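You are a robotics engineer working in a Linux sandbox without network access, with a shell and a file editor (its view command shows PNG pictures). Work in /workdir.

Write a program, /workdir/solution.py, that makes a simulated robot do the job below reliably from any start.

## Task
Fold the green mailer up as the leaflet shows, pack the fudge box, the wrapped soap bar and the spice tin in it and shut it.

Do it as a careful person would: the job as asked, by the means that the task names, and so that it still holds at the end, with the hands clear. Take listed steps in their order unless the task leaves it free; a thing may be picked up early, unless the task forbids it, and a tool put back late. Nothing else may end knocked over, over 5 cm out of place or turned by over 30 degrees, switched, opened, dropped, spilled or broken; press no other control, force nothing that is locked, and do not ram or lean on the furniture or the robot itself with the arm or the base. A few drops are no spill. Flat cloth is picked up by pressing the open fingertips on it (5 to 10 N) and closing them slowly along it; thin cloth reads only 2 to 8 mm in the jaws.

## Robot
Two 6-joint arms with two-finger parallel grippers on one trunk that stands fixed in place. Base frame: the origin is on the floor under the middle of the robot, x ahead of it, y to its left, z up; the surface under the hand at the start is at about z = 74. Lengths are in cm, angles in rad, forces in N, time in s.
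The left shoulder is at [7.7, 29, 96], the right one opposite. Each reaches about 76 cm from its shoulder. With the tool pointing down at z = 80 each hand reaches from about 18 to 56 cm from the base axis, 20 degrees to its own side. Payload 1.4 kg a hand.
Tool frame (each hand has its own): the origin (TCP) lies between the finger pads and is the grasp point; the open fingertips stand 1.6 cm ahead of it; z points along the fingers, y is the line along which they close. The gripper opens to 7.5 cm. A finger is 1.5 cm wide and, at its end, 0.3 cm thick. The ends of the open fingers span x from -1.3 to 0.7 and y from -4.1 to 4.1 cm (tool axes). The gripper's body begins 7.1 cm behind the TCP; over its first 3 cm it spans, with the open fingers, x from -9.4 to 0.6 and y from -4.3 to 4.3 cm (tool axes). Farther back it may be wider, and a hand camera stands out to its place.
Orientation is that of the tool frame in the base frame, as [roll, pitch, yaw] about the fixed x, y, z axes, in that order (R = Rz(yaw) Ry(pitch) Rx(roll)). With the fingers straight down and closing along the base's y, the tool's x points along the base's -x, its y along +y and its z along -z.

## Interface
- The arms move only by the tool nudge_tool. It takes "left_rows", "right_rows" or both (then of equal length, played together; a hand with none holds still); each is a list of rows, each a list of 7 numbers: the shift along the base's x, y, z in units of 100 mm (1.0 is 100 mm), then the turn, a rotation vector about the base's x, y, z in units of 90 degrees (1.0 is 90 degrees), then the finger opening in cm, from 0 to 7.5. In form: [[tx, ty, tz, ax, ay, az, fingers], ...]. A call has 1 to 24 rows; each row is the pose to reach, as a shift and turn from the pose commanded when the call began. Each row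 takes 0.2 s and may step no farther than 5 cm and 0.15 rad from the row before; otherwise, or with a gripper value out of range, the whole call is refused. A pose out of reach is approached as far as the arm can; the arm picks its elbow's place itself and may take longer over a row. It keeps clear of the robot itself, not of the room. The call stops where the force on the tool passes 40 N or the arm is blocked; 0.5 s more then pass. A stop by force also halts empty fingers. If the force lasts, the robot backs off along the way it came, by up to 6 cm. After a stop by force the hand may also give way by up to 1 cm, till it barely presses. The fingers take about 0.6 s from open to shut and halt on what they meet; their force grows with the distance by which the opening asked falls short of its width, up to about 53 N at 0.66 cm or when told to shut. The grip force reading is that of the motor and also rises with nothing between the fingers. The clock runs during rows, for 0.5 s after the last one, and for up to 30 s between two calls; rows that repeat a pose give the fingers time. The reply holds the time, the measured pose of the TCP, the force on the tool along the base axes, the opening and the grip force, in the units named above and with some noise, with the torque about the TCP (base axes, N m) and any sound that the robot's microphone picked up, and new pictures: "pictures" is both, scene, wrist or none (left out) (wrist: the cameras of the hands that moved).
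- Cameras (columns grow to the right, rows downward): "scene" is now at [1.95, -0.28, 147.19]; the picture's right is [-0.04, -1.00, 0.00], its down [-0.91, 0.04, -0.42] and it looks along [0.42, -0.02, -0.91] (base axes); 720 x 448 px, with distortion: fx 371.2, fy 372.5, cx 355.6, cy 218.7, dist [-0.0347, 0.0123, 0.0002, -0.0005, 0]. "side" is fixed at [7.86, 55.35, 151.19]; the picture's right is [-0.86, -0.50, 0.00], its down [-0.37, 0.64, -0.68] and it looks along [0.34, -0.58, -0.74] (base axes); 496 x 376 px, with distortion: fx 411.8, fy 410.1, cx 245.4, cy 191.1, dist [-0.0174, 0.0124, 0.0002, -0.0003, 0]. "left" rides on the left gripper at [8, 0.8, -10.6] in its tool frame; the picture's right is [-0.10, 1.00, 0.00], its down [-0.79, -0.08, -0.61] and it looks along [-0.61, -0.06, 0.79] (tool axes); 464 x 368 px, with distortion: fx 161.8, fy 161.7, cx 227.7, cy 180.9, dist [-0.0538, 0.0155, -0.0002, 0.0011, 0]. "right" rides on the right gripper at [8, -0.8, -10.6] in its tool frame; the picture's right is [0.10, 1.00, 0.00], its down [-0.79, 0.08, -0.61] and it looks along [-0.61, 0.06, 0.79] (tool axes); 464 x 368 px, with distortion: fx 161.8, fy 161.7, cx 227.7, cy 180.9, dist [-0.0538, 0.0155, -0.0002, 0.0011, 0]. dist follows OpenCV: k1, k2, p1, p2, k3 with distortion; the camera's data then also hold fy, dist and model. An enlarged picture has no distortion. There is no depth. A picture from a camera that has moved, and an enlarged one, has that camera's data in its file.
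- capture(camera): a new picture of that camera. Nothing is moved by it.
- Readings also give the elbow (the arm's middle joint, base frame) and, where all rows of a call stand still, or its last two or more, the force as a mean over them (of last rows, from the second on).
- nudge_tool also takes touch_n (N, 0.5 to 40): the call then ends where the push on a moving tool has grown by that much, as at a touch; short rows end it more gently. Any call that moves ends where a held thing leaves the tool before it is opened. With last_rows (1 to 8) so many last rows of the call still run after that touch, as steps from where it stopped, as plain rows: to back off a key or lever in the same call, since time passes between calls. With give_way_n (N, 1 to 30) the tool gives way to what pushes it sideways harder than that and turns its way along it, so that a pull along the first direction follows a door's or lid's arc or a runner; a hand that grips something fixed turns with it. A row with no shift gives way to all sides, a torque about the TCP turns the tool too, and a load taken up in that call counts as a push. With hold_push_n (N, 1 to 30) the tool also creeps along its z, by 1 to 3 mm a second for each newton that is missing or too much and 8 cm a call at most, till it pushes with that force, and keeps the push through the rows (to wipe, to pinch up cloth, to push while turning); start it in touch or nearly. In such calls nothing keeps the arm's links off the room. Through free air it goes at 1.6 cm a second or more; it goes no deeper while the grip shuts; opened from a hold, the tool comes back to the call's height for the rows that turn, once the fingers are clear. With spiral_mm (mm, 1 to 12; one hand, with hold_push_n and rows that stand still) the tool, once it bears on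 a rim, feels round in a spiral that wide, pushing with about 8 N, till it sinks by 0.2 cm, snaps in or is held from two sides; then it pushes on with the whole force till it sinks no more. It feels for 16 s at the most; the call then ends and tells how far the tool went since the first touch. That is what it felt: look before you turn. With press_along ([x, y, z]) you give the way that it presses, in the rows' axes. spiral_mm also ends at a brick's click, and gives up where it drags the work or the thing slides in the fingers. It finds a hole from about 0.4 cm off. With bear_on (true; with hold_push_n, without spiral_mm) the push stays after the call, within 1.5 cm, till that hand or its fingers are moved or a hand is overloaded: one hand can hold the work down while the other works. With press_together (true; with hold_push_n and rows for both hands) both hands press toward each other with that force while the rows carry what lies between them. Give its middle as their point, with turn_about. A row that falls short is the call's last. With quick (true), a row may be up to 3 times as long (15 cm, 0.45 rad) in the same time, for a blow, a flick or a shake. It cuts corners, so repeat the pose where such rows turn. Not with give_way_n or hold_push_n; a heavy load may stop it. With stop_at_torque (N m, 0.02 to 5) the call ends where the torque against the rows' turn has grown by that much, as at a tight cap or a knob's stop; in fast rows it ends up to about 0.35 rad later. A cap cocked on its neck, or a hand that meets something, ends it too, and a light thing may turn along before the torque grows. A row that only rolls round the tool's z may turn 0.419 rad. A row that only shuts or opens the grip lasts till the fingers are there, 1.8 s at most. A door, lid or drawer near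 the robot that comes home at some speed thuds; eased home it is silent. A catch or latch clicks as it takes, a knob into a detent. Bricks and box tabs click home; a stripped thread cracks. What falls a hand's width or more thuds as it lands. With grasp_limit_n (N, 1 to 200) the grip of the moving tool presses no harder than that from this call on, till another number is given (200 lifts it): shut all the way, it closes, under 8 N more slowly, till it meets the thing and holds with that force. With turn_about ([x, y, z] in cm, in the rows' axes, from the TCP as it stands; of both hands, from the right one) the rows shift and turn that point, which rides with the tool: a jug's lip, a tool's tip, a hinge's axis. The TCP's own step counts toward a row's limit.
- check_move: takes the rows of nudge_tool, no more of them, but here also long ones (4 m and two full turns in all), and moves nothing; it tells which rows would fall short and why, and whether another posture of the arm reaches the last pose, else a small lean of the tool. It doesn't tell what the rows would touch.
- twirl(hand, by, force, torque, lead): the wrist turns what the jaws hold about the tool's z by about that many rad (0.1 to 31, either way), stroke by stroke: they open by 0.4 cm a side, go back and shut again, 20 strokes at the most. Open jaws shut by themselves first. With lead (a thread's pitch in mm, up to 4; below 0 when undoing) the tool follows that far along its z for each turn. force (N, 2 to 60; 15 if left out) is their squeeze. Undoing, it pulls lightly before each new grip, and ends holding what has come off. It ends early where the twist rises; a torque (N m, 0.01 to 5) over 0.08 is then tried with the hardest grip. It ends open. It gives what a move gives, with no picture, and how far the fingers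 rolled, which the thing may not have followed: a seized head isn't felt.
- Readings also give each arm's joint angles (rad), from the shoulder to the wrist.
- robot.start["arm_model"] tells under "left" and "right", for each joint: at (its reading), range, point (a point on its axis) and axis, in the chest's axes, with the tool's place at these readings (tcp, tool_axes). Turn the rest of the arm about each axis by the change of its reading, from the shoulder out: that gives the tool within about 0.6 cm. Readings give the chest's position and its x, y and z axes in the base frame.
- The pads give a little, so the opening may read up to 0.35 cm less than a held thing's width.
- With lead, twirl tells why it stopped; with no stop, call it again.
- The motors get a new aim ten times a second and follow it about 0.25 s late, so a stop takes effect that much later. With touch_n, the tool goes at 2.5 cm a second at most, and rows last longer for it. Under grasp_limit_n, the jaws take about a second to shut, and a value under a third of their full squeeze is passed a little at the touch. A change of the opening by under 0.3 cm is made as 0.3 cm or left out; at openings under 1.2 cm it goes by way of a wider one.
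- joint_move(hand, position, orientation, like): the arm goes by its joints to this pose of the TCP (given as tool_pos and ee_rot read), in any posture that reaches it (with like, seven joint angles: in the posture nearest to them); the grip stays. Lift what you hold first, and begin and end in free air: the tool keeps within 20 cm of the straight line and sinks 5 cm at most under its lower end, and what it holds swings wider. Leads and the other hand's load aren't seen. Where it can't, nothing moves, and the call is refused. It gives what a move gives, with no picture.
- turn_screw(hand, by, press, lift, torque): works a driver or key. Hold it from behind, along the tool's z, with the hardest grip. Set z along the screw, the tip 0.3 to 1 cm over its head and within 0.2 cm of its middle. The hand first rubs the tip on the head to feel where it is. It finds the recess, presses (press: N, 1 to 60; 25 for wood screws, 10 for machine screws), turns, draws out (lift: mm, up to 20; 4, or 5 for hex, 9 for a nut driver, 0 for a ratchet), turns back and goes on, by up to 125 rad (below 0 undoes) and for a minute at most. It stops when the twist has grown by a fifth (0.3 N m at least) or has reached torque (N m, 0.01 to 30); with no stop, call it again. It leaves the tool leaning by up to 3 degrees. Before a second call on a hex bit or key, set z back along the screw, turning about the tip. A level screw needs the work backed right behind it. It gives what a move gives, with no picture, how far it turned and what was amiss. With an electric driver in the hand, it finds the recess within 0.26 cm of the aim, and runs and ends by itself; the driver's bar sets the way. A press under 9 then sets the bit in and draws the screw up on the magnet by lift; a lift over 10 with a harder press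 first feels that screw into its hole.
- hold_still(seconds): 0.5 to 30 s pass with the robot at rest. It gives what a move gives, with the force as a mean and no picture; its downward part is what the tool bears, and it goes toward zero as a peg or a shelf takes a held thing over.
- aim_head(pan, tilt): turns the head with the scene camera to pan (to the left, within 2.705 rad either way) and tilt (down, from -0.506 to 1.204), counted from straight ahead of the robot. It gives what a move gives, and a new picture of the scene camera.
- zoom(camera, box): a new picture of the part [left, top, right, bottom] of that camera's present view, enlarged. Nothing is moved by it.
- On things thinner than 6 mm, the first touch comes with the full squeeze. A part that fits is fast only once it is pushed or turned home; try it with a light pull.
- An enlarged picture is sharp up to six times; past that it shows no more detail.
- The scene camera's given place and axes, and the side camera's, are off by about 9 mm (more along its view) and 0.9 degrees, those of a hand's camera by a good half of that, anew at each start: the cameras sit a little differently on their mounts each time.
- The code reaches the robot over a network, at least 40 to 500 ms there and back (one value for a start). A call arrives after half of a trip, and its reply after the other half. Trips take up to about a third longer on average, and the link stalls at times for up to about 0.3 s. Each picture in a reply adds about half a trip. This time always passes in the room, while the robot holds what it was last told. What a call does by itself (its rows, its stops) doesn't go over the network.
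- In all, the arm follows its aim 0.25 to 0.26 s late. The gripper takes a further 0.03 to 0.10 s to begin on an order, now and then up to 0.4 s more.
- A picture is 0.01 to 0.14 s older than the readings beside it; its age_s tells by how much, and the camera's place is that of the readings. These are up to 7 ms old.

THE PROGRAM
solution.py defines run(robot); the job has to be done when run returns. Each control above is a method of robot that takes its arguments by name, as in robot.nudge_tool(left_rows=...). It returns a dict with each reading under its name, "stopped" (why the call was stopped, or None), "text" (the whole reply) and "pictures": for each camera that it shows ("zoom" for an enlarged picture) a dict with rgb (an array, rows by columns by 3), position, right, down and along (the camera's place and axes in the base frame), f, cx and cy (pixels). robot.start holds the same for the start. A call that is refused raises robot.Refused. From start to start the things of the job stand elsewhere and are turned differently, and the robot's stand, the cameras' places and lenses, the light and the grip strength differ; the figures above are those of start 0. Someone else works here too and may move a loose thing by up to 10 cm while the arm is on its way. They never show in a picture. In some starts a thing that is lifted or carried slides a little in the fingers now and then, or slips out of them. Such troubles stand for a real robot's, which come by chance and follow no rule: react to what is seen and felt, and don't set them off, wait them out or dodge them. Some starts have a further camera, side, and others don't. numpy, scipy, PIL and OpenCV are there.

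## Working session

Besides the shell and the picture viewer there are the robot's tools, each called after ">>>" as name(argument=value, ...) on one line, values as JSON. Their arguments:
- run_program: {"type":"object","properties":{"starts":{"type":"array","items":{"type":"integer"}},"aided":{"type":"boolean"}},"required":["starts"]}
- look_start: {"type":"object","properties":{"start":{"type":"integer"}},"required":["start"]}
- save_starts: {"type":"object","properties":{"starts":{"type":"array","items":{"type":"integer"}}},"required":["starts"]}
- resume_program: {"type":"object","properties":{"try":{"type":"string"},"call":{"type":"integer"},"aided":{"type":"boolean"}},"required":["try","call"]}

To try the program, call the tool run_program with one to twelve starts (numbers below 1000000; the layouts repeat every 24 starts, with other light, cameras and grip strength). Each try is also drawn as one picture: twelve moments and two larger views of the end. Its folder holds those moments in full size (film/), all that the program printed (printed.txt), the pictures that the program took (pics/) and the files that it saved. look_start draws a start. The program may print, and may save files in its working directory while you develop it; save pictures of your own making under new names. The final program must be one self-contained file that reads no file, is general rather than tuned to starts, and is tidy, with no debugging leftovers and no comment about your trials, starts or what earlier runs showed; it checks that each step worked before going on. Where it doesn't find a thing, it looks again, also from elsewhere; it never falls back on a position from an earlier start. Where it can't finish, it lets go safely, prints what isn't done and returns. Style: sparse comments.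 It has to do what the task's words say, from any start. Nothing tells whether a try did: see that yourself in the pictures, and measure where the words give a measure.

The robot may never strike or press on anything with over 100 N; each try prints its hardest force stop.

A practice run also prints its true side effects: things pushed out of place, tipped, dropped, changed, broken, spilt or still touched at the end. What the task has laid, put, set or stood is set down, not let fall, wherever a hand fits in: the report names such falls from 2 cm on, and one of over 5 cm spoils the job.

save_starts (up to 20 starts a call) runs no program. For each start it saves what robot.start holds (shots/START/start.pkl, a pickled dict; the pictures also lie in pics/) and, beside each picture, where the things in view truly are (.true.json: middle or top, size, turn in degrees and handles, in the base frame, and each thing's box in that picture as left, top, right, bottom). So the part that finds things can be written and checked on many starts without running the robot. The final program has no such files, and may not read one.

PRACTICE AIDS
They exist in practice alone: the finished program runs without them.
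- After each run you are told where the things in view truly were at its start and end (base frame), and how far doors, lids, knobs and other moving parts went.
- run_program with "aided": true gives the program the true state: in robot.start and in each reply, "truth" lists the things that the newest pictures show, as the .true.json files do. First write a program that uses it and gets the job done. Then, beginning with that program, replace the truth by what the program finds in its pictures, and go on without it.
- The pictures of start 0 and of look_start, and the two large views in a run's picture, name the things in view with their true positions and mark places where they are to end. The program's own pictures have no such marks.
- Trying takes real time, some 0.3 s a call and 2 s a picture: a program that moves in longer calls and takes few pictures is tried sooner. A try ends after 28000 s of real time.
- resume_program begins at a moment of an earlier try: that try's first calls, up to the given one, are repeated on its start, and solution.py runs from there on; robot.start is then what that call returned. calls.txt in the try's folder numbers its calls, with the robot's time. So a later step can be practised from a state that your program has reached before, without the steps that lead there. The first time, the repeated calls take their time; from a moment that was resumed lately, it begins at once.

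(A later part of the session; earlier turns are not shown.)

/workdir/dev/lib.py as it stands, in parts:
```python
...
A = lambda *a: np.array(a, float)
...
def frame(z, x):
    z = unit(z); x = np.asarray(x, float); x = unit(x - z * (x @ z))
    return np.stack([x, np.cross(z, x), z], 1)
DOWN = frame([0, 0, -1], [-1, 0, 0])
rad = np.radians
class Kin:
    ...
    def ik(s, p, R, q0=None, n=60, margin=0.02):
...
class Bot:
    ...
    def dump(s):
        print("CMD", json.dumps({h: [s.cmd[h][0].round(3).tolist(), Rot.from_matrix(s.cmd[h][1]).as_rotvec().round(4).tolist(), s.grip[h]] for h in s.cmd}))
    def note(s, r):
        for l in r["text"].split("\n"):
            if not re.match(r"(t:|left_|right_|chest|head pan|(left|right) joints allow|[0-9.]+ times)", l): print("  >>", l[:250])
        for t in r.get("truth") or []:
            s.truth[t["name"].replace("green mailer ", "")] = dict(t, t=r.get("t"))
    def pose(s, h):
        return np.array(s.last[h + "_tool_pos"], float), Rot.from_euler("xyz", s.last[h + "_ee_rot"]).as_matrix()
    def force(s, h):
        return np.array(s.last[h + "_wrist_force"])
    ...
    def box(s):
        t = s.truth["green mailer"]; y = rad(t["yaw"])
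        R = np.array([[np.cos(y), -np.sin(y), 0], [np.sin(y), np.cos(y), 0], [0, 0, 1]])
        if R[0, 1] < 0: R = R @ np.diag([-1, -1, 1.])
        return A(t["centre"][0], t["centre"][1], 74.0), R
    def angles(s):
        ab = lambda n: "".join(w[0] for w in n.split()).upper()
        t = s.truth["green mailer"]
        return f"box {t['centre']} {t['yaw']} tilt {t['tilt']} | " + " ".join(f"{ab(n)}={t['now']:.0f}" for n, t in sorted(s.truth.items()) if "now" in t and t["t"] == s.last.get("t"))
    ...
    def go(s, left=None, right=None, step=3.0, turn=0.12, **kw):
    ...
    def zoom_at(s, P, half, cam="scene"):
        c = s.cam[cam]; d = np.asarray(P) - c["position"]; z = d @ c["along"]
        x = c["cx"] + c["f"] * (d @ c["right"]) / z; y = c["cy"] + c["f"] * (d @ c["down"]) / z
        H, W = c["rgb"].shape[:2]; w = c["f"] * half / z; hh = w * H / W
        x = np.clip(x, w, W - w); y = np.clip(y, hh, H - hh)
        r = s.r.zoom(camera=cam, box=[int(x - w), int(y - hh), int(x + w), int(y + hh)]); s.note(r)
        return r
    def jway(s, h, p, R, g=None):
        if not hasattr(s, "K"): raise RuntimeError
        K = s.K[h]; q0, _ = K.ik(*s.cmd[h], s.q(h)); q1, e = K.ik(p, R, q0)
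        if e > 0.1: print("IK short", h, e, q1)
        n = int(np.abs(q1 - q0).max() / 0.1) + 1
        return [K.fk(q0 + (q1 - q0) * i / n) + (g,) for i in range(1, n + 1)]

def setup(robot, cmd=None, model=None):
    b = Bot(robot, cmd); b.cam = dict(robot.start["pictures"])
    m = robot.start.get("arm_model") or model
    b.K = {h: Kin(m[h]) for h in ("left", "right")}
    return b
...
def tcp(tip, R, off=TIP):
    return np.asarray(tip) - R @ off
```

```bash
cd /workdir
sed -i 's/(t:|left_|right_|/(t:|stops so far|left_|right_|/' dev/lib.py
cat > dev/exp04.py <<'EOF'
def run(robot):
    b = setup(robot)
    O, B = b.box(); W = lambda u, v, z: O + B @ A(u, v, z); D = lambda *a: B @ A(*a)
    S = {"left": -1, "right": 1}
    def RR(h, t): return frame(D(-S[h] * np.sin(rad(t)), 0, -np.cos(rad(t))), D(0, -1, 0))
    off = {h: A(0, 3.75 * np.sign(RR(h, 0)[:, 1] @ D(S[h], 0, 0)), 1.6) for h in S}
    def P(h, u, z, t=7): return (tcp(W(S[h] * u, 0, z), RR(h, t), off[h]), RR(h, t), 7.5)
    def tipb(h):
        p, Rm = b.pose(h); return B.T @ (p + Rm @ off[h] - O)
    b.go(**{h: b.jway(h, *P(h, 24, 5)) for h in S}, pictures="both")
    b.go(**{h: [P(h, 24, -0.7)] * 2 for h in S}, step=1)
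    for u, z in ((22, -0.5), (19.5, -0.3), (19.5, 0.5), (19.5, 1.2), (19.5, 2), (19.5, 3), (19, 4), (18, 6), (17, 8)):
        b.go(**{h: [P(h, u, z)] * 2 for h in S}, step=0.7)
        print(u, z, tipb("left"), tipb("right"), b.force("left"), b.force("right"), b.angles())
        if z in (2, 6): b.zoom_at(W(0, 0, 2), 32)
    b.go(**{h: [P(h, 26, 9)] * 2 for h in S}, pictures="both")
    print(b.angles())
EOF
cat dev/lib.py dev/exp04.py > solution.py
```

```text
(no output)
```

>>> run_program(starts=[22], aided=true)

```text
start 22: the program ran to its end; ended at 24 s after 14 calls; force stops 0; side effects: none; picture: runs/009_start22/film.png
truly, at the start (base frame, cm): green mailer middle [45.5, -0.6, 74.1], turned -94.0 degrees; fudge box middle [41.4, -35.7, 75.0], turned -117.0 degrees; green mailer inside top [45.9, -0.7, 74.3], turned -94.0 degrees; wrapped soap bar middle [52.8, -29.4, 75.0], turned -74.0 degrees; spice tin middle [50.9, 30.4, 75.0], turned -77.0 degrees; green mailer right front ear middle [36.1, -12.0, 74.1], turned to -0.0 degrees (shut 90.0, open 0.0); green mailer left front ear middle [37.9, 12.0, 74.1], turned to -0.0 degrees (shut 90.0, open 0.0); green mailer right inner wall middle [44.1, -20.2, 74.1], turned to 0.0 degrees (shut 90.0, open 0.0); green mailer right wall top middle [44.3, -16.9, 74.1], turned to 0.0 degrees (shut 90.0, open 0.0); green mailer front wall middle [36.9, 0.0, 74.1], turned to 0.0 degrees (shut 90.0, open 0.0); green mailer right outer wall middle [44.6, -13.5, 74.1], turned to -0.0 degrees (shut 90.0, open 0.0); green mailer left outer wall middle [46.5, 12.2, 74.1], turned to -0.0 degrees (shut 90.0, open 0.0); green mailer left wall top middle [46.7, 15.6, 74.1], turned to 0.0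 degrees (shut 90.0, open 0.0); green mailer left inner wall middle [47.0, 18.9, 74.1], turned to 0.0 degrees (shut 90.0, open 0.0); green mailer right back ear middle [53.2, -13.2, 74.1], turned to 0.0 degrees (shut 90.0, open 0.0); green mailer left back ear middle [54.9, 10.7, 74.1], turned to 0.0 degrees (shut 90.0, open 0.0)
truly, at the end (base frame, cm): green mailer middle [44.5, -0.5, 74.2], turned -94.0 degrees; fudge box middle [41.4, -35.7, 75.0], turned -117.0 degrees; green mailer inside top [44.9, -0.5, 74.3], turned -94.0 degrees; wrapped soap bar middle [52.8, -29.4, 75.0], turned -74.0 degrees; spice tin middle [50.9, 30.4, 75.0], turned -77.0 degrees; green mailer left inner wall middle [46.0, 19.1, 74.2], turned to 0.3 degrees (shut 90.0, open 0.0); green mailer right inner wall middle [43.0, -20.0, 74.2], turned to 0.3 degrees (shut 90.0, open 0.0); green mailer left wall top middle [45.7, 15.8, 74.2], turned to 0.2 degrees (shut 90.0, open 0.0); green mailer right wall top middle [43.2, -16.7, 74.2], turned to 0.1 degrees (shut 90.0, open 0.0); green mailer left outer wall middle [45.5, 12.4, 74.2], turned to -0.0 degrees (shut 90.0, open 0.0); green mailer right outer wall middle [43.5, -13.3, 74.2], turned to -0.0 degrees (shut 90.0, open 0.0); green mailer left back ear middle [54.0, 10.8, 74.2], turned to 0.0 degrees (shut 90.0, open 0.0); green mailer right back ear middle [52.1, -13.1, 74.2], turned to 0.0 degrees (shut 90.0, open 0.0); green mailer left front ear middle [36.9, 12.2, 74.2], turned to 0.0 degrees (shut 90.0, open 0.0); green mailer right front ear middle [35.0, -11.7, 74.2], turned to 0.0 degrees (shut 90.0, open 0.0); green mailer left lid wing middle [62.6, 9.1, 74.2], turned to 0.0 degrees (shut 90.0, open 0.0)
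truly, parts that move: green mailer right front ear turns from 90 (shut) to 0 (open) degrees: -0 at the start, -0 to -0 on the way, 0 at the end; green mailer left front ear turns from 90 (shut) to 0 (open) degrees: -0 at the start, -0 to -0 on the way, 0 at the end; green mailer right inner wall turns from 90 (shut) to 0 (open) degrees: 0 at the start, 0 to 2.9 on the way, 0.3 at the end; green mailer right wall top turns from 90 (shut) to 0 (open) degrees: 0 at the start, 0 to 3.2 on the way, 0.1 at the end; green mailer front wall turns from 90 (shut) to 0 (open) degrees: 0 at the start, 0 to 0 on the way, 0 at the end; green mailer right outer wall turns from 90 (shut) to 0 (open) degrees: -0 at the start, -0 to 3.9 on the way, -0 at the end; green mailer left outer wall turns from 90 (shut) to 0 (open) degrees: -0 at the start, -0 to 3.3 on the way, -0 at the end; green mailer left wall top turns from 90 (shut) to 0 (open) degrees: 0 at the start, 0 to 2.7 on the way, 0.2 at the end
22 -0.5 [-22.38   0.14   0.19] [22.34  0.15  0.06] [-3.1  1.2  0.3] [-1.9 -1.1  0.5] box [45.5, -0.6, 74.1] -94.0 tilt 0 | LBE=0 LFE=-0 LIW=0 LOW=-0 LWT=0 RBE=0 RFE=-0 RIW=0 RLW=0 ROW=-0 RWT=0
19.5 -0.3 [-22.19   0.1    0.3 ] [22.07 -0.01  0.16] [-3.3  5.7  1.2] [-2.1 -5.7  0.3] box [45.4, -0.6, 74.1] -94.0 tilt 0 | LBE=0 LFE=-0 LIW=0 LOW=0 LWT=0 RBE=0 RFE=0 RIW=0 RLW=0 ROW=1 RWT=0
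19.5 0.5 [-22.15  -0.24   0.52] [22.15 -0.26  0.4 ] [-1.2  5.6  0. ] [-2.8 -5.4 -0.5] box [45.1, -0.6, 74.2] -94.0 tilt 0 | LBE=0 LFE=-0 LIW=0 LOW=1 LWT=0 RBE=0 RFE=0 RIW=0 RLW=0 ROW=1 RWT=0
19.5 1.2 [-22.14  -0.45   0.74] [22.16 -0.59  0.55] [-0.6  5.2 -0.4] [-1.2 -4.5 -0.5] box [44.8, -0.6, 74.1] -94.0 tilt 0 | LBE=0 LFE=-0 LIW=1 LOW=2 LWT=1 RBE=0 RFE=0 RIW=1 RLW=0 ROW=1 RWT=1
19.5 2 [-22.06  -0.53   1.18] [22.19 -0.72  0.82] [-1.3  4.  -0.4] [-0.5 -4.3 -0.7] box [44.7, -0.6, 74.1] -95.0 tilt 0 | LBE=0 LFE=0 LIW=2 LOW=2 LWT=2 RBE=0 RFE=0 RIW=1 RLW=0 ROW=2 RWT=2
19.5 3 [-22.02  -0.89   1.55] [22.13 -0.83  1.68] [ 0.5  2.8 -1.5] [-1.1 -3.4 -1.4] box [44.5, -0.6, 74.1] -94.0 tilt 0 | LBE=0 LFE=0 LIW=2 LOW=3 LWT=3 RBE=0 RFE=0 RIW=3 RLW=0 ROW=4 RWT=3
19 4 [-19.69  -1.06   2.63] [19.84 -1.04  2.78] [ 0.8  0.5 -1.6] [ 0.7 -0.6 -0.9] box [44.5, -0.5, 74.2] -94.0 tilt 0 | LBE=0 LFE=0 LIW=0 LOW=-0 LWT=0 RBE=0 RFE=0 RIW=0 RLW=0 ROW=-0 RWT=0
18 6 [-18.62  -0.62   4.44] [18.73 -0.42  4.64] [-0.1  0.3 -1.2] [ 0.3 -0.8 -1.9] box [44.5, -0.5, 74.2] -94.0 tilt 0 | LBE=0 LFE=0 LIW=0 LOW=-0 LWT=0 RBE=0 RFE=0 RIW=0 RLW=0 ROW=-0 RWT=0
17 8 [-17.72  -0.55   6.32] [17.75 -0.45  6.59] [ 0.3  0.6 -1.9] [-0.1 -0.8 -0.7] box [44.5, -0.5, 74.2] -94.0 tilt 0 | BW=-0 LBE=0 LFE=0 LIW=0 LOW=-0 LWT=0 RBE=0 RFE=0 RIW=0 ROW=-0 RWT=0
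box [44.5, -0.5, 74.2] -94.0 tilt 0 | LBE=0 LFE=0 LIW=0 LLW=0 LOW=-0 LWT=0 RBE=0 RFE=0 RIW=0 ROW=-0 RWT=0
```

```bash
cd /workdir; cat > dev/exp04.py <<'EOF'
def run(robot):
    b = setup(robot)
    O, B = b.box(); W = lambda u, v, z: O + B @ A(u, v, z); D = lambda *a: B @ A(*a)
    S = {"left": -1, "right": 1}
    def RR(h, t): return frame(D(-S[h] * np.sin(rad(t)), 0, -np.cos(rad(t))), D(0, -1, 0))
    off = {h: A(0, 3.75 * np.sign(RR(h, 0)[:, 1] @ D(S[h], 0, 0)), 1.6) for h in S}
    def P(h, u, z, t=12): return (tcp(W(S[h] * u, 0, z), RR(h, t), off[h]), RR(h, t), 7.5)
    def tipb(h):
        p, Rm = b.pose(h); return B.T @ (p + Rm @ off[h] - O)
    b.go(**{h: b.jway(h, *P(h, 24, 5)) for h in S}, pictures="both")
    b.go(**{h: [P(h, 24, -0.7)] * 2 for h in S}, step=1)
    for u, z, t in ((22, -0.7, 12), (19.5, -0.7, 14), (16, -0.7, 18), (16, 0.5, 18), (16, 1.2, 20), (16, 2, 22), (16, 3, 25), (16, 4, 25), (16, 6, 25), (24, 7, 25)):
        b.go(**{h: [P(h, u, z, t)] * 2 for h in S}, step=0.7)
        print(u, z, tipb("left"), tipb("right"), b.force("left"), b.force("right"), b.angles())
        if z in (2, 6): b.zoom_at(W(0, 0, 2), 32)
    b.go(**{h: [P(h, 26, 9)] * 2 for h in S}, pictures="both")
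    print(b.angles())
EOF
cat dev/lib.py dev/exp04.py > solution.py
```

```text
(no output)
```

>>> run_program(starts=[22], aided=true)

```text
start 22: the program ran to its end; ended at 27 s after 15 calls; force stops 0; side effects: none; picture: runs/010_start22/film.png
truly, at the start (base frame, cm): green mailer middle [45.5, -0.6, 74.1], turned -94.0 degrees; fudge box middle [41.4, -35.7, 75.0], turned -117.0 degrees; green mailer inside top [45.9, -0.7, 74.3], turned -94.0 degrees; wrapped soap bar middle [52.8, -29.4, 75.0], turned -74.0 degrees; spice tin middle [50.9, 30.4, 75.0], turned -77.0 degrees; green mailer right front ear middle [36.1, -12.0, 74.1], turned to -0.0 degrees (shut 90.0, open 0.0); green mailer left front ear middle [37.9, 12.0, 74.1], turned to -0.0 degrees (shut 90.0, open 0.0); green mailer right inner wall middle [44.1, -20.2, 74.1], turned to 0.0 degrees (shut 90.0, open 0.0); green mailer right wall top middle [44.3, -16.9, 74.1], turned to 0.0 degrees (shut 90.0, open 0.0); green mailer front wall middle [36.9, 0.0, 74.1], turned to 0.0 degrees (shut 90.0, open 0.0); green mailer right outer wall middle [44.6, -13.5, 74.1], turned to -0.0 degrees (shut 90.0, open 0.0); green mailer left outer wall middle [46.5, 12.2, 74.1], turned to -0.0 degrees (shut 90.0, open 0.0); green mailer left wall top middle [46.7, 15.6, 74.1], turned to 0.0 degrees (shut 90.0, open 0.0); green mailer left inner wall middle [47.0, 18.9, 74.1], turned to 0.0 degrees (shut 90.0, open 0.0); green mailer right back ear middle [53.2, -13.2, 74.1], turned to 0.0 degrees (shut 90.0, open 0.0); green mailer left back ear middle [54.9, 10.7, 74.1], turned to 0.0 degrees (shut 90.0, open 0.0)
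truly, at the end (base frame, cm): green mailer middle [45.2, -0.2, 74.2], turned -94.0 degrees; fudge box middle [41.4, -35.7, 75.0], turned -117.0 degrees; green mailer inside top [45.6, -0.2, 74.3], turned -94.0 degrees; wrapped soap bar middle [52.8, -29.4, 75.0], turned -74.0 degrees; spice tin middle [50.9, 30.4, 75.0], turned -77.0 degrees; green mailer left inner wall middle [46.7, 19.2, 75.2], turned to 14.5 degrees (shut 90.0, open 0.0); green mailer right inner wall middle [43.8, -19.6, 75.1], turned to 12.8 degrees (shut 90.0, open 0.0); green mailer left wall top middle [46.4, 16.1, 74.2], turned to 4.3 degrees (shut 90.0, open 0.0); green mailer right wall top middle [44.0, -16.4, 74.2], turned to 4.2 degrees (shut 90.0, open 0.0); green mailer left outer wall middle [46.2, 12.7, 74.2], turned to 0.1 degrees (shut 90.0, open 0.0); green mailer right outer wall middle [44.3, -13.0, 74.2], turned to 0.1 degrees (shut 90.0, open 0.0); green mailer left front ear middle [37.6, 12.4, 74.2], turned to 0.0 degrees (shut 90.0, open 0.0); green mailer left back ear middle [54.7, 11.2, 74.2], turned to 0.0 degrees (shut 90.0, open 0.0); green mailer right front ear middle [35.8, -11.5, 74.2], turned to 0.0 degrees (shut 90.0, open 0.0); green mailer right back ear middle [52.9, -12.8, 74.2], turned to 0.0 degrees (shut 90.0, open 0.0); green mailer left lid wing middle [63.3, 9.5, 74.2], turned to 0.0 degrees (shut 90.0, open 0.0)
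truly, parts that move: green mailer right front ear turns from 90 (shut) to 0 (open) degrees: -0 at the start, -0 to -0 on the way, 0 at the end; green mailer left front ear turns from 90 (shut) to 0 (open) degrees: -0 at the start, -0 to -0 on the way, 0 at the end; green mailer right inner wall turns from 90 (shut) to 0 (open) degrees: 0 at the start, 0 to 31.5 on the way, 12.8 at the end; green mailer right wall top turns from 90 (shut) to 0 (open) degrees: 0 at the start, 0 to 18.7 on the way, 4.2 at the end; green mailer front wall turns from 90 (shut) to 0 (open) degrees: 0 at the start, 0 to 0 on the way, 0 at the end; green mailer right outer wall turns from 90 (shut) to 0 (open) degrees: -0 at the start, -0 to 0.4 on the way, 0.1 at the end; green mailer left outer wall turns from 90 (shut) to 0 (open) degrees: -0 at the start, -0 to 1.9 on the way, 0.1 at the end; green mailer left wall top turns from 90 (shut) to 0 (open) degrees: 0 at the start, 0 to 18.9 on the way, 4.3 at the end
22 -0.7 [-22.41   0.2    0.12] [22.79  0.1  -0.01] [-1.9  0.9  0.5] [-1.9 -2.2  1.5] box [45.5, -0.6, 74.1] -94.0 tilt 0 | LBE=0 LFE=-0 LIW=0 LLW=0 LOW=-0 LWT=0 RBE=0 RFE=-0 RIW=0 ROW=-0 RWT=0
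19.5 -0.7 [-21.84   0.12   0.09] [22.37  0.07 -0.03] [-2.4  4.8  2.4] [-1.4 -6.   1.5] box [45.5, -0.9, 74.1] -94.0 tilt 0 | LBE=0 LFE=0 LIW=-0 LOW=0 LWT=-0 RBE=0 RFE=0 RIW=-0 RLW=0 ROW=0 RWT=-0
16 -0.7 [-21.62   0.12   0.11] [22.16  0.03 -0.05] [-1.9 11.2  2.8] [ -4.2 -12.5   3.2] box [45.5, -0.9, 74.1] -94.0 tilt 0 | LBE=0 LFE=0 LIW=-0 LOW=0 LWT=-0 RBE=0 RFE=-0 RIW=-0 RLW=0 ROW=0 RWT=-0
16 0.5 [-21.77   0.01   0.24] [22.05 -0.19 -0.01] [-2.2 11.   0.7] [ -3.  -11.7  -0.4] box [45.4, -0.8, 74.2] -94.0 tilt 0 | LBE=0 LFE=0 LIW=-0 LOW=0 LWT=-0 RBE=0 RFE=-0 RIW=-0 RLW=0 ROW=0 RWT=-0
16 1.2 [-21.82  -0.17   0.31] [22.05 -0.19  0.05] [-0.3  9.9 -0.6] [ 0.2 -9.5  0. ] box [45.2, -0.7, 74.2] -94.0 tilt 0 | LBE=0 LFE=0 LIW=-0 LOW=1 LWT=-0 RBE=0 RFE=-0 RIW=-0 RLW=0 ROW=0 RWT=-0
16 2 [-21.99  -0.18   0.36] [21.91 -0.3   0.21] [ 1.9  9.3 -0.5] [ 2.7 -9.6 -1.5] box [45.2, -0.6, 74.2] -94.0 tilt 0 | LBE=0 LFE=0 LIW=-0 LOW=1 LWT=-0 RBE=0 RFE=-0 RIW=-0 RLW=0 ROW=0 RWT=-0
16 3 [-22.01  -0.32   0.99] [21.75 -0.17  1.41] [ 1.7  8.8 -1. ] [ 1.7 -8.8  0.4] box [45.2, -0.5, 74.1] -94.0 tilt 0 | LBE=0 LFE=0 LIW=2 LOW=2 LWT=2 RBE=0 RFE=-0 RIW=6 RLW=0 ROW=-0 RWT=6
16 4 [-21.72  -0.31   2.23] [21.46 -0.2   2.47] [1.2 9.5 0.7] [ 1.5 -8.3  1.2] box [45.2, -0.5, 74.1] -94.0 tilt 0 | LBE=0 LFE=0 LIW=10 LOW=-0 LWT=10 RBE=0 RFE=0 RIW=11 RLW=0 ROW=-0 RWT=11
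16 6 [-19.98  -0.32   4.95] [19.94 -0.18  4.86] [0.8 5.9 1.9] [-0.4 -6.5  3. ] box [45.2, -0.5, 74.1] -94.0 tilt 0 | LBE=0 LFE=0 LIW=32 LOW=-0 LWT=19 RBE=0 RFE=0 RIW=31 RLW=0 ROW=-0 RWT=19
24 7 [-23.95  -0.48   6.  ] [24.05  0.08  6.09] [-1.1 -0.5 -0.7] [ 2.6  1.3 -0.8] box [45.2, -0.2, 74.2] -94.0 tilt 0 | LBE=0 LFE=0 LIW=14 LOW=0 LWT=4 RBE=0 RFE=0 RIW=13 RLW=0 ROW=0 RWT=4
box [45.2, -0.2, 74.2] -94.0 tilt 0 | LBE=0 LFE=0 LIW=14 LLW=0 LOW=0 LWT=4 RBE=0 RFE=0 RIW=13 ROW=0 RWT=4
```

```bash
cd /workdir
pip list 2>/dev/null | head -30; which gcc g++ cc
cat > dev/rect.py <<'EOF'
import numpy as np, cv2, json
def loadcam(fn):
    c=json.load(open(fn[:-4]+'.json'))
    for k in ('position','right','down','along'): c[k]=np.array(c[k],float)
    c['rgb']=cv2.imread(fn)[:,:,::-1].copy(); return c
def proj(c,P):
    d=P-c['position']; z=d@c['along']; x=d@c['right']/z; y=d@c['down']/z
    if c.get('dist') is not None:
        k1,k2,p1,p2,k3=c['dist']; r=x*x+y*y; s=1+k1*r+k2*r*r+k3*r**3
        x,y=x*s+2*p1*x*y+p2*(r+2*x*x), y*s+p1*(r+2*y*y)+2*p2*x*y
    return np.stack([c['cx']+c['f']*x,c['cy']+c.get('fy',c['f'])*y],-1)
def rect(c,O,eu,ev,ur,vr,s):
    u=np.arange(ur[0],ur[1],1/s); v=np.arange(vr[1],vr[0],-1/s)
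    P=np.array(O)+u[None,:,None]*np.array(eu)+v[:,None,None]*np.array(ev)
    m=proj(c,P).astype(np.float32)
    return cv2.remap(c['rgb'],m[...,0],m[...,1],cv2.INTER_CUBIC)
EOF
python3 - <<'EOF'
import sys; sys.path.insert(0,'dev')
from rect import *
ims=[]
for i in (1,3,4,5,6,9,14,15,17,19,20,16):
    c=loadcam(f'shots/{i}/pics/000_scene.png')
    m=rect(c,[0,0,74],[0,-1,0],[1,0,0],(-55,65),(5,100),3.3)
    m=(255*(m/255.)**0.7).astype(np.uint8)
    for x in range(10,100,10):
        cv2.line(m,(0,int((100-x)*3.3)),(400,int((100-x)*3.3)),(255,255,0) if x%50==0 else (0,200,255),1); cv2.putText(m,str(x),(0,int((100-x)*3.3)),0,0.35,(255,255,0))
    cv2.line(m,(int(55*3.3),0),(int(55*3.3),400),(0,200,255),1)
    cv2.putText(m,str(i),(30,20),0,0.6,(255,255,0))
    ims.append(m)
o=np.vstack([np.hstack(ims[i:i+4]) for i in (0,4,8)])
cv2.imwrite('pics/m.png',o[:,:,::-1])
EOF
```

```text
which: no gcc in (/usr/local/sbin:/usr/local/bin:/usr/sbin:/usr/bin:/sbin:/bin)
which: no g++ in (/usr/local/sbin:/usr/local/bin:/usr/sbin:/usr/bin:/sbin:/bin)
which: no cc in (/usr/local/sbin:/usr/local/bin:/usr/sbin:/usr/bin:/sbin:/bin)
```

View /workdir/pics/m.png

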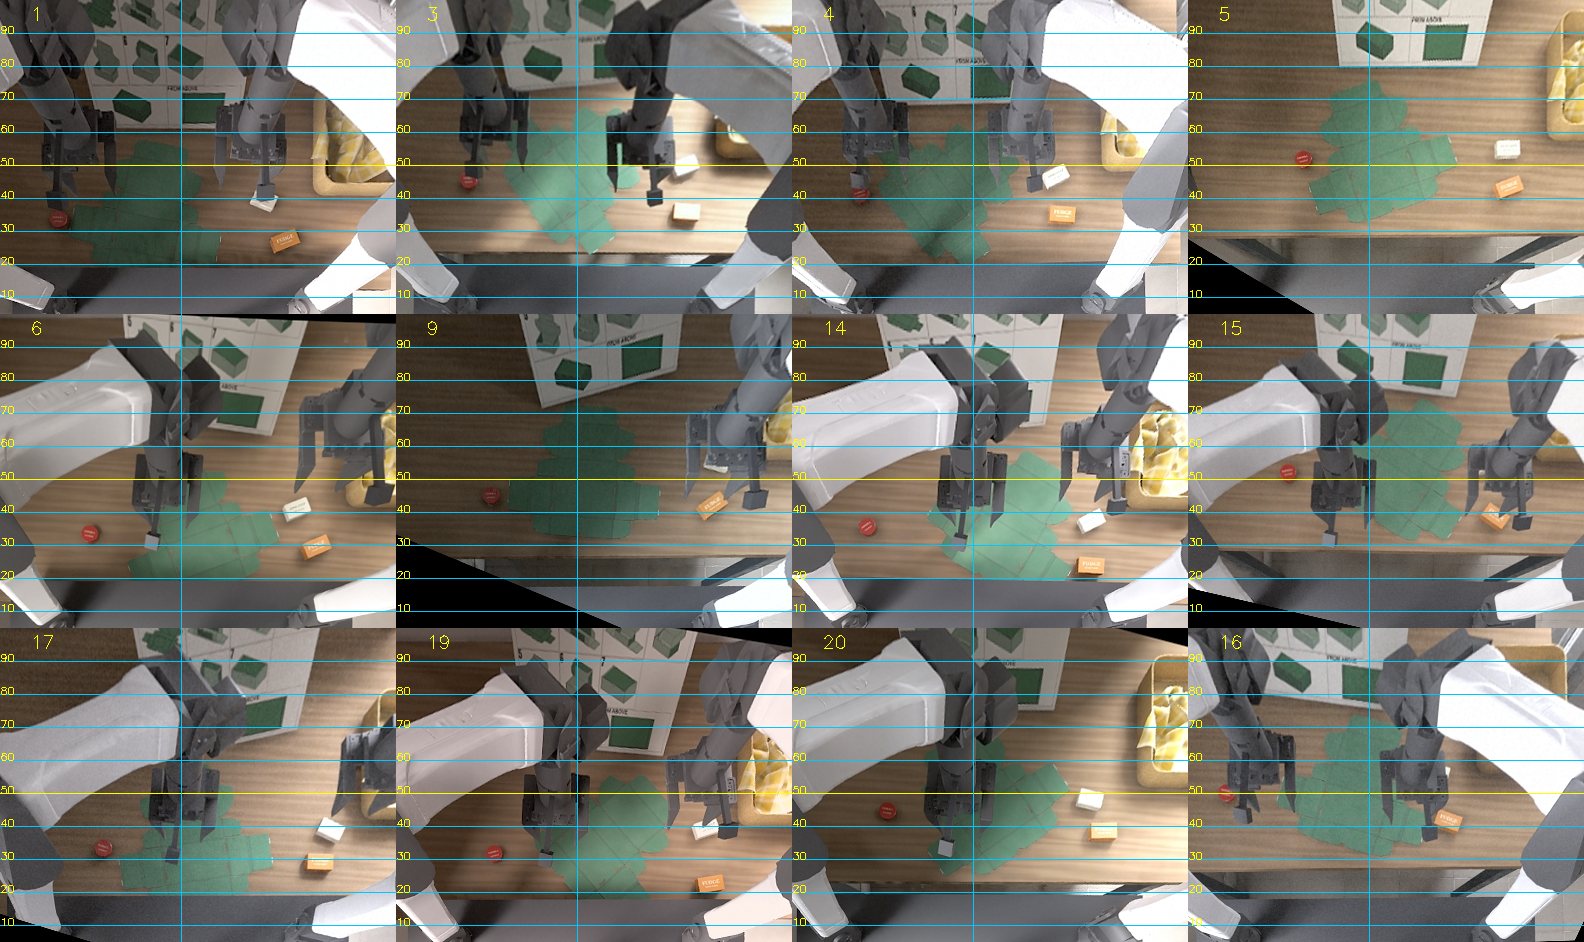

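```bash
cd /workdir
cat > dev/exp05.py <<'EOF'
def run(robot):
    b = setup(robot)
    O, B = b.box(); W = lambda u, v, z: O + B @ A(u, v, z); D = lambda *a: B @ A(*a)
    b.go(left=[(A(25, 42, 100), DOWN)], right=[(A(25, -42, 100), DOWN)], pictures="scene")
    b.zoom_at(W(0, 7, 0), 33)
    for u, v in ((12, -4), (10, 18), (-12, -4), (-10, 18)):
        b.zoom_at(W(u, v, 0), 17)
    print(b.truth)
    h = "right"
    # keep-out probing
    for R, name in ((DOWN, "down"), (frame([0,0,-1],[0,-1,0]), "camright"), (frame([0.7,0,-0.7],[0,-1,0]), "fwd45 camright"), (frame([0,0.8,-0.6],[0,0,1]), "side camup")):
        for z in (76, 84, 92):
            p0, R0 = b.cmd[h]; rot = (Rot.from_matrix(R @ R0.T).as_rotvec() / (np.pi / 2)).tolist()
            rows = [[*((A(x, -10, z) - p0) / 10).tolist(), *rot, 0] for x in np.arange(36, 12, -1.)]
            r = robot.check_move(right_rows=rows)
            print(name, z, r["text"][:300])
EOF
cat dev/lib.py dev/exp05.py > solution.py
```

```text
(no output)
```

>>> run_program(starts=[11], aided=true)

```text
start 11: the program ran to its end; ended at 12 s after 18 calls; force stops 0; side effects: none; picture: runs/011_start11/film.png
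truly, at the start (base frame, cm): green mailer middle [44.1, 4.7, 74.1], turned -90.0 degrees; fudge box middle [36.9, -32.8, 75.0], turned -104.0 degrees; green mailer inside top [44.5, 4.7, 74.3], turned -90.0 degrees; wrapped soap bar middle [47.3, -29.3, 75.0], turned -76.0 degrees; spice tin middle [42.5, 31.9, 75.0], turned -94.0 degrees; green mailer left front ear middle [35.5, 16.7, 74.1], turned to -0.0 degrees (shut 90.0, open 0.0); green mailer left outer wall middle [44.0, 17.6, 74.1], turned to -0.0 degrees (shut 90.0, open 0.0); green mailer left wall top middle [44.0, 21.0, 74.1], turned to 0.0 degrees (shut 90.0, open 0.0); green mailer left inner wall middle [44.0, 24.3, 74.1], turned to 0.0 degrees (shut 90.0, open 0.0); green mailer front wall middle [35.4, 4.7, 74.1], turned to 0.0 degrees (shut 90.0, open 0.0); green mailer left back ear middle [52.6, 16.8, 74.1], turned to 0.0 degrees (shut 90.0, open 0.0); green mailer right front ear middle [35.6, -7.3, 74.1], turned to -0.0 degrees (shut 90.0, open 0.0); green mailer back wall middle [52.8, 4.8, 74.1], turned to -0.0 degrees (shut 90.0, open 0.0); green mailer right inner wall middle [44.2, -14.9, 74.1], turned to 0.0 degrees (shut 90.0, open 0.0); green mailer right wall top middle [44.2, -11.6, 74.1], turned to 0.0 degrees (shut 90.0, open 0.0); green mailer right outer wall middle [44.2, -8.2, 74.1], turned to -0.0 degrees (shut 90.0, open 0.0)
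truly, at the end (base frame, cm): green mailer middle [44.1, 4.7, 74.1], turned -90.0 degrees; fudge box middle [36.9, -32.8, 75.0], turned -104.0 degrees; green mailer inside top [44.5, 4.7, 74.3], turned -90.0 degrees; wrapped soap bar middle [47.3, -29.3, 75.0], turned -76.0 degrees; spice tin middle [42.5, 31.9, 75.0], turned -94.0 degrees; green mailer left inner wall middle [44.0, 24.3, 74.1], turned to 0.0 degrees (shut 90.0, open 0.0); green mailer left front ear middle [35.5, 16.7, 74.1], turned to -0.0 degrees (shut 90.0, open 0.0); green mailer left wall top middle [44.0, 21.0, 74.1], turned to 0.0 degrees (shut 90.0, open 0.0); green mailer left outer wall middle [44.0, 17.6, 74.1], turned to -0.0 degrees (shut 90.0, open 0.0); green mailer right inner wall middle [44.2, -14.9, 74.1], turned to 0.0 degrees (shut 90.0, open 0.0); green mailer right wall top middle [44.2, -11.6, 74.1], turned to 0.0 degrees (shut 90.0, open 0.0); green mailer right front ear middle [35.6, -7.3, 74.1], turned to -0.0 degrees (shut 90.0, open 0.0); green mailer left back ear middle [52.6, 16.8, 74.1], turned to 0.0 degrees (shut 90.0, open 0.0)
truly, parts that move: green mailer left front ear turns from 90 (shut) to 0 (open) degrees: -0 at the start, -0 to -0 on the way, -0 at the end; green mailer left outer wall turns from 90 (shut) to 0 (open) degrees: -0 at the start, -0 to -0 on the way, -0 at the end; green mailer left wall top turns from 90 (shut) to 0 (open) degrees: 0 at the start, 0 to 0 on the way, 0 at the end; green mailer left inner wall turns from 90 (shut) to 0 (open) degrees: 0 at the start, 0 to 0 on the way, 0 at the end; green mailer front wall turns from 90 (shut) to 0 (open) degrees: 0 at the start, 0 to 0 on the way, 0 at the end; green mailer left back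 ear turns from 90 (shut) to 0 (open) degrees: 0 at the start, 0 to 0 on the way, 0 at the end; green mailer right front ear turns from 90 (shut) to 0 (open) degrees: -0 at the start, -0 to -0 on the way, -0 at the end; green mailer back wall turns from 90 (shut) to 0 (open) degrees: -0 at the start, -0 to -0 on the way, -0 at the end
[90.0, 0.0], 't': None}, 'right outer wall': {'name': 'green mailer right outer wall', 'centre': [44.2, -8.2, 74.1], 'moves': 'turns', 'axis': [-1.0, -0.01, 0.0], 'pivot': [44.1, -5.1, 74.1], 'now': -0.0, 'shut_open': [90.0, 0.0], 't': 0.0}}
down 76 right hand would fall short: row 21, 22, 23, 24 (row 21: the arm would meet the robot's body; short by 1.1 cm and 0.0 rad; no clear posture reaches the last pose from here)
down 84 right hand would fall short: row 21, 22, 23, 24 (row 21: the arm would meet the robot's body; short by 1.1 cm and 0.0 rad; no clear posture reaches the last pose from here)
down 92 every row is in reach
camright 76 right hand would fall short: row 15, 16, 17, 18, 19, 20, 21, 22, 23, 24 (row 15: the arm would meet the robot's body; short by 0.7 cm and 0.0 rad; no clear posture reaches the last pose from here)
camright 84 right hand would fall short: row 17, 18, 19, 20, 21, 22, 23, 24 (row 17: the arm would meet the robot's body; short by 1.2 cm and 0.0 rad; no clear posture reaches the last pose from here)
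camright 92 every row is in reach
fwd45 camright 76 right hand would fall short: row 8, 9, 10, 11, 12, 13, 14, 15, 16, 17, 18, 19, 20, 21, 22, 23, 24 (row 8: the arm would meet the robot's body; short by 1.1 cm and 0.0 rad; no clear posture reaches the last pose from here)
fwd45 camright 84 right hand would fall short: row 12, 13, 14, 15, 16, 17, 18, 19, 20, 21, 22, 23, 24 (row 12: the arm would meet the robot's body; short by 0.8 cm and 0.0 rad; no clear posture reaches the last pose from here)
fwd45 camright 92 right hand would fall short: row 24 (row 24: the arm would meet the robot's body; short by 1.0 cm and 0.0 rad; no clear posture reaches the last pose from here; it does with the tool turned by [-0.122, 0.192, -0.14] rad about the base axes)
side camup 76 right hand would fall short: row 15, 16, 17, 18, 19, 20, 21, 22, 23, 24 (row 15: the arm would meet the robot's body; short by 0.7 cm and 0.0 rad; no clear posture reaches the last pose from here)
side camup 84 right hand would fall short: row 15, 16, 17, 18, 19, 20, 21, 22, 23, 24 (row 15: the arm would meet the robot's body; short by 0.7 cm and 0.0 rad; no clear posture reaches the last pose from here)
side camup 92 right hand would fall short: row 20, 21, 22, 23, 24 (row 20: joint 6 at its end (1 is at the shoulder); short by 1.1 cm and 0.0 rad; no clear posture reaches the last pose from here; it does with the tool turned by [0.0, 0.157, 0.209] rad about the base axes)
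```

```bash
cd /workdir; ls runs/011_start11/pics/*zoom.png; python3 - <<'EOF'
import sys; sys.path.insert(0,'dev')
from rect import *
import glob
fs=sorted(glob.glob('runs/011_start11/pics/*zoom.png'))
c=loadcam(fs[0]); print({k:v for k,v in c.items() if k!='rgb'})
s=24
m=rect(c,[44.1,4.7,74.3],[0.007,-1,0],[1,0.007,0],(-26,26),(-15,31),s)
m=(255*(m/255.)**0.8).astype(np.uint8)
cv2.imwrite('pics/m.png',m[:,:,::-1])
EOF
```

```text
runs/011_start11/pics/002_zoom.png
runs/011_start11/pics/003_zoom.png
runs/011_start11/pics/004_zoom.png
runs/011_start11/pics/005_zoom.png
runs/011_start11/pics/006_zoom.png
{'position': array([  2.31,  -1.09, 147.56]), 'right': array([-0.1555, -0.9878,  0.    ]), 'down': array([-0.8746,  0.1377, -0.4649]), 'along': array([ 0.4592, -0.0723, -0.8854]), 'f': 939.2, 'cx': 506.6, 'cy': 310.7, 'age_s': 0.038}
```

View /workdir/pics/m.png

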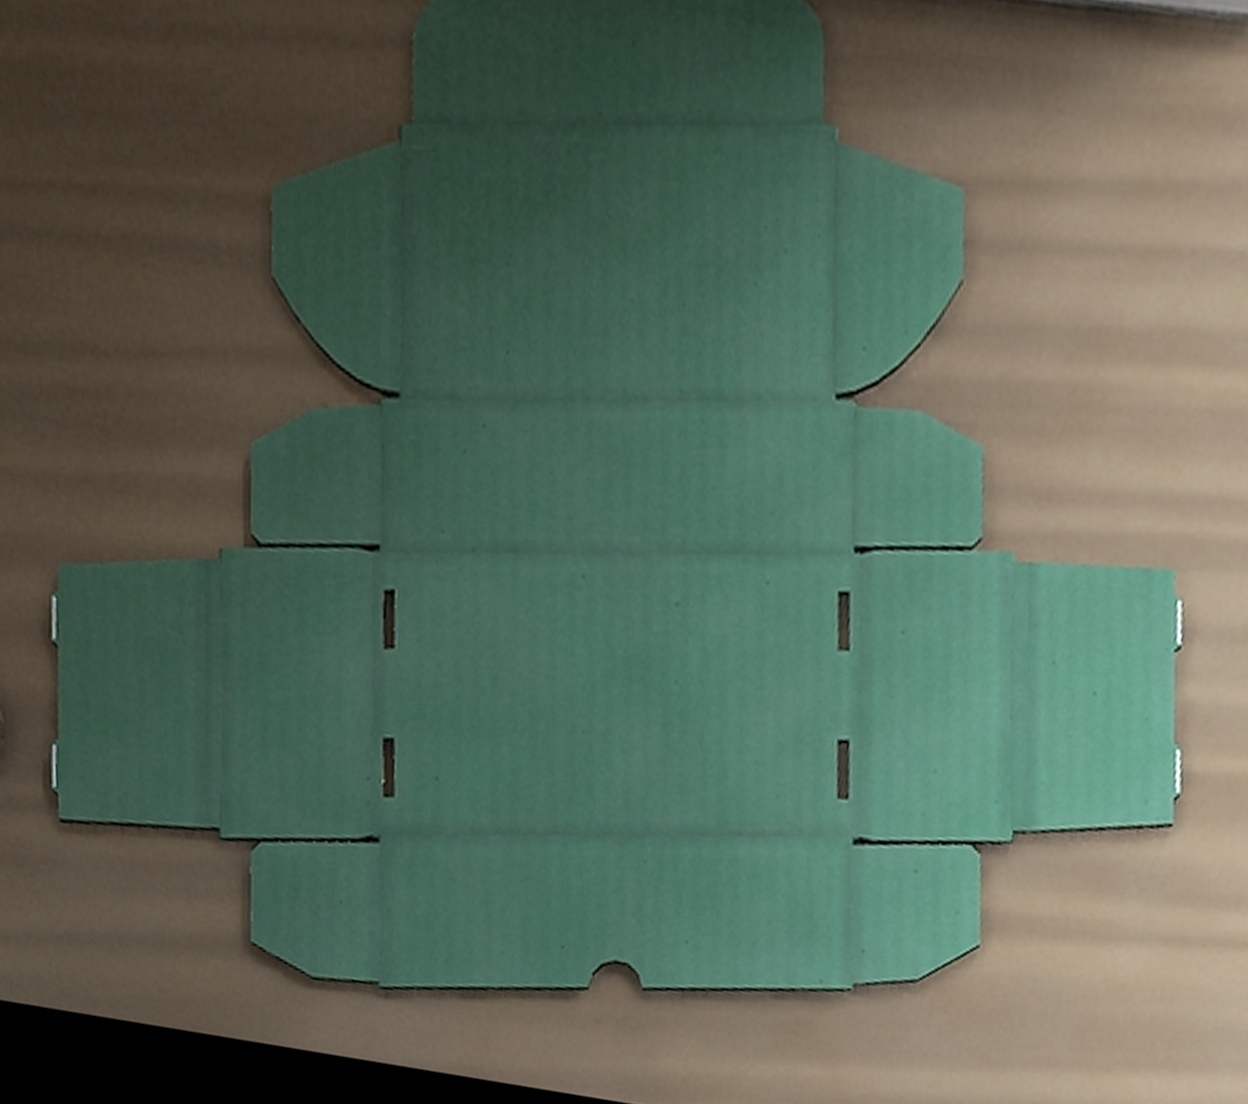

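```bash
cd /workdir
cat > dev/exp06.py <<'EOF'
import pickle
def run(robot):
    b = setup(robot)
    rng = np.random.default_rng(0); log = []
    S = {"left": 1, "right": -1}
    q = {h: b.q(h) for h in S}
    for i in range(50):
        way = {}
        for h in S:
            while True:
                if i % 5 == 0:
                    p = A(rng.uniform(28, 48), S[h] * rng.uniform(18, 28), rng.uniform(84, 92))
                    R = frame(A(rng.uniform(-0.1, 0.5), -S[h] * rng.uniform(-0.1, 0.9), -1), A(-1, rng.uniform(0, 1) * S[h], 0))
                else:
                    sc = [0, 3, 1, 0.5, 2][i % 5]
                    p = b.cmd[h][0] + rng.normal(size=3) * sc * 0.6; R = Rot.from_rotvec(rng.normal(size=3) * sc * 0.02).as_matrix() @ b.cmd[h][1]
                if b.K[h].ik(p, R, b.q(h))[1] < 0.01: break
            way[h] = [(p, R, 0)]
        r = b.go(**way)
        for h in S:
            log.append((h, b.cmd[h], b.K[h].ik(*b.cmd[h], b.q(h))[0], b.q(h), b.pose(h), b.force(h)))
    pickle.dump(log, open("arm.pkl", "wb"))
EOF
cat dev/lib.py dev/exp06.py > solution.py
```

```text
(no output)
```

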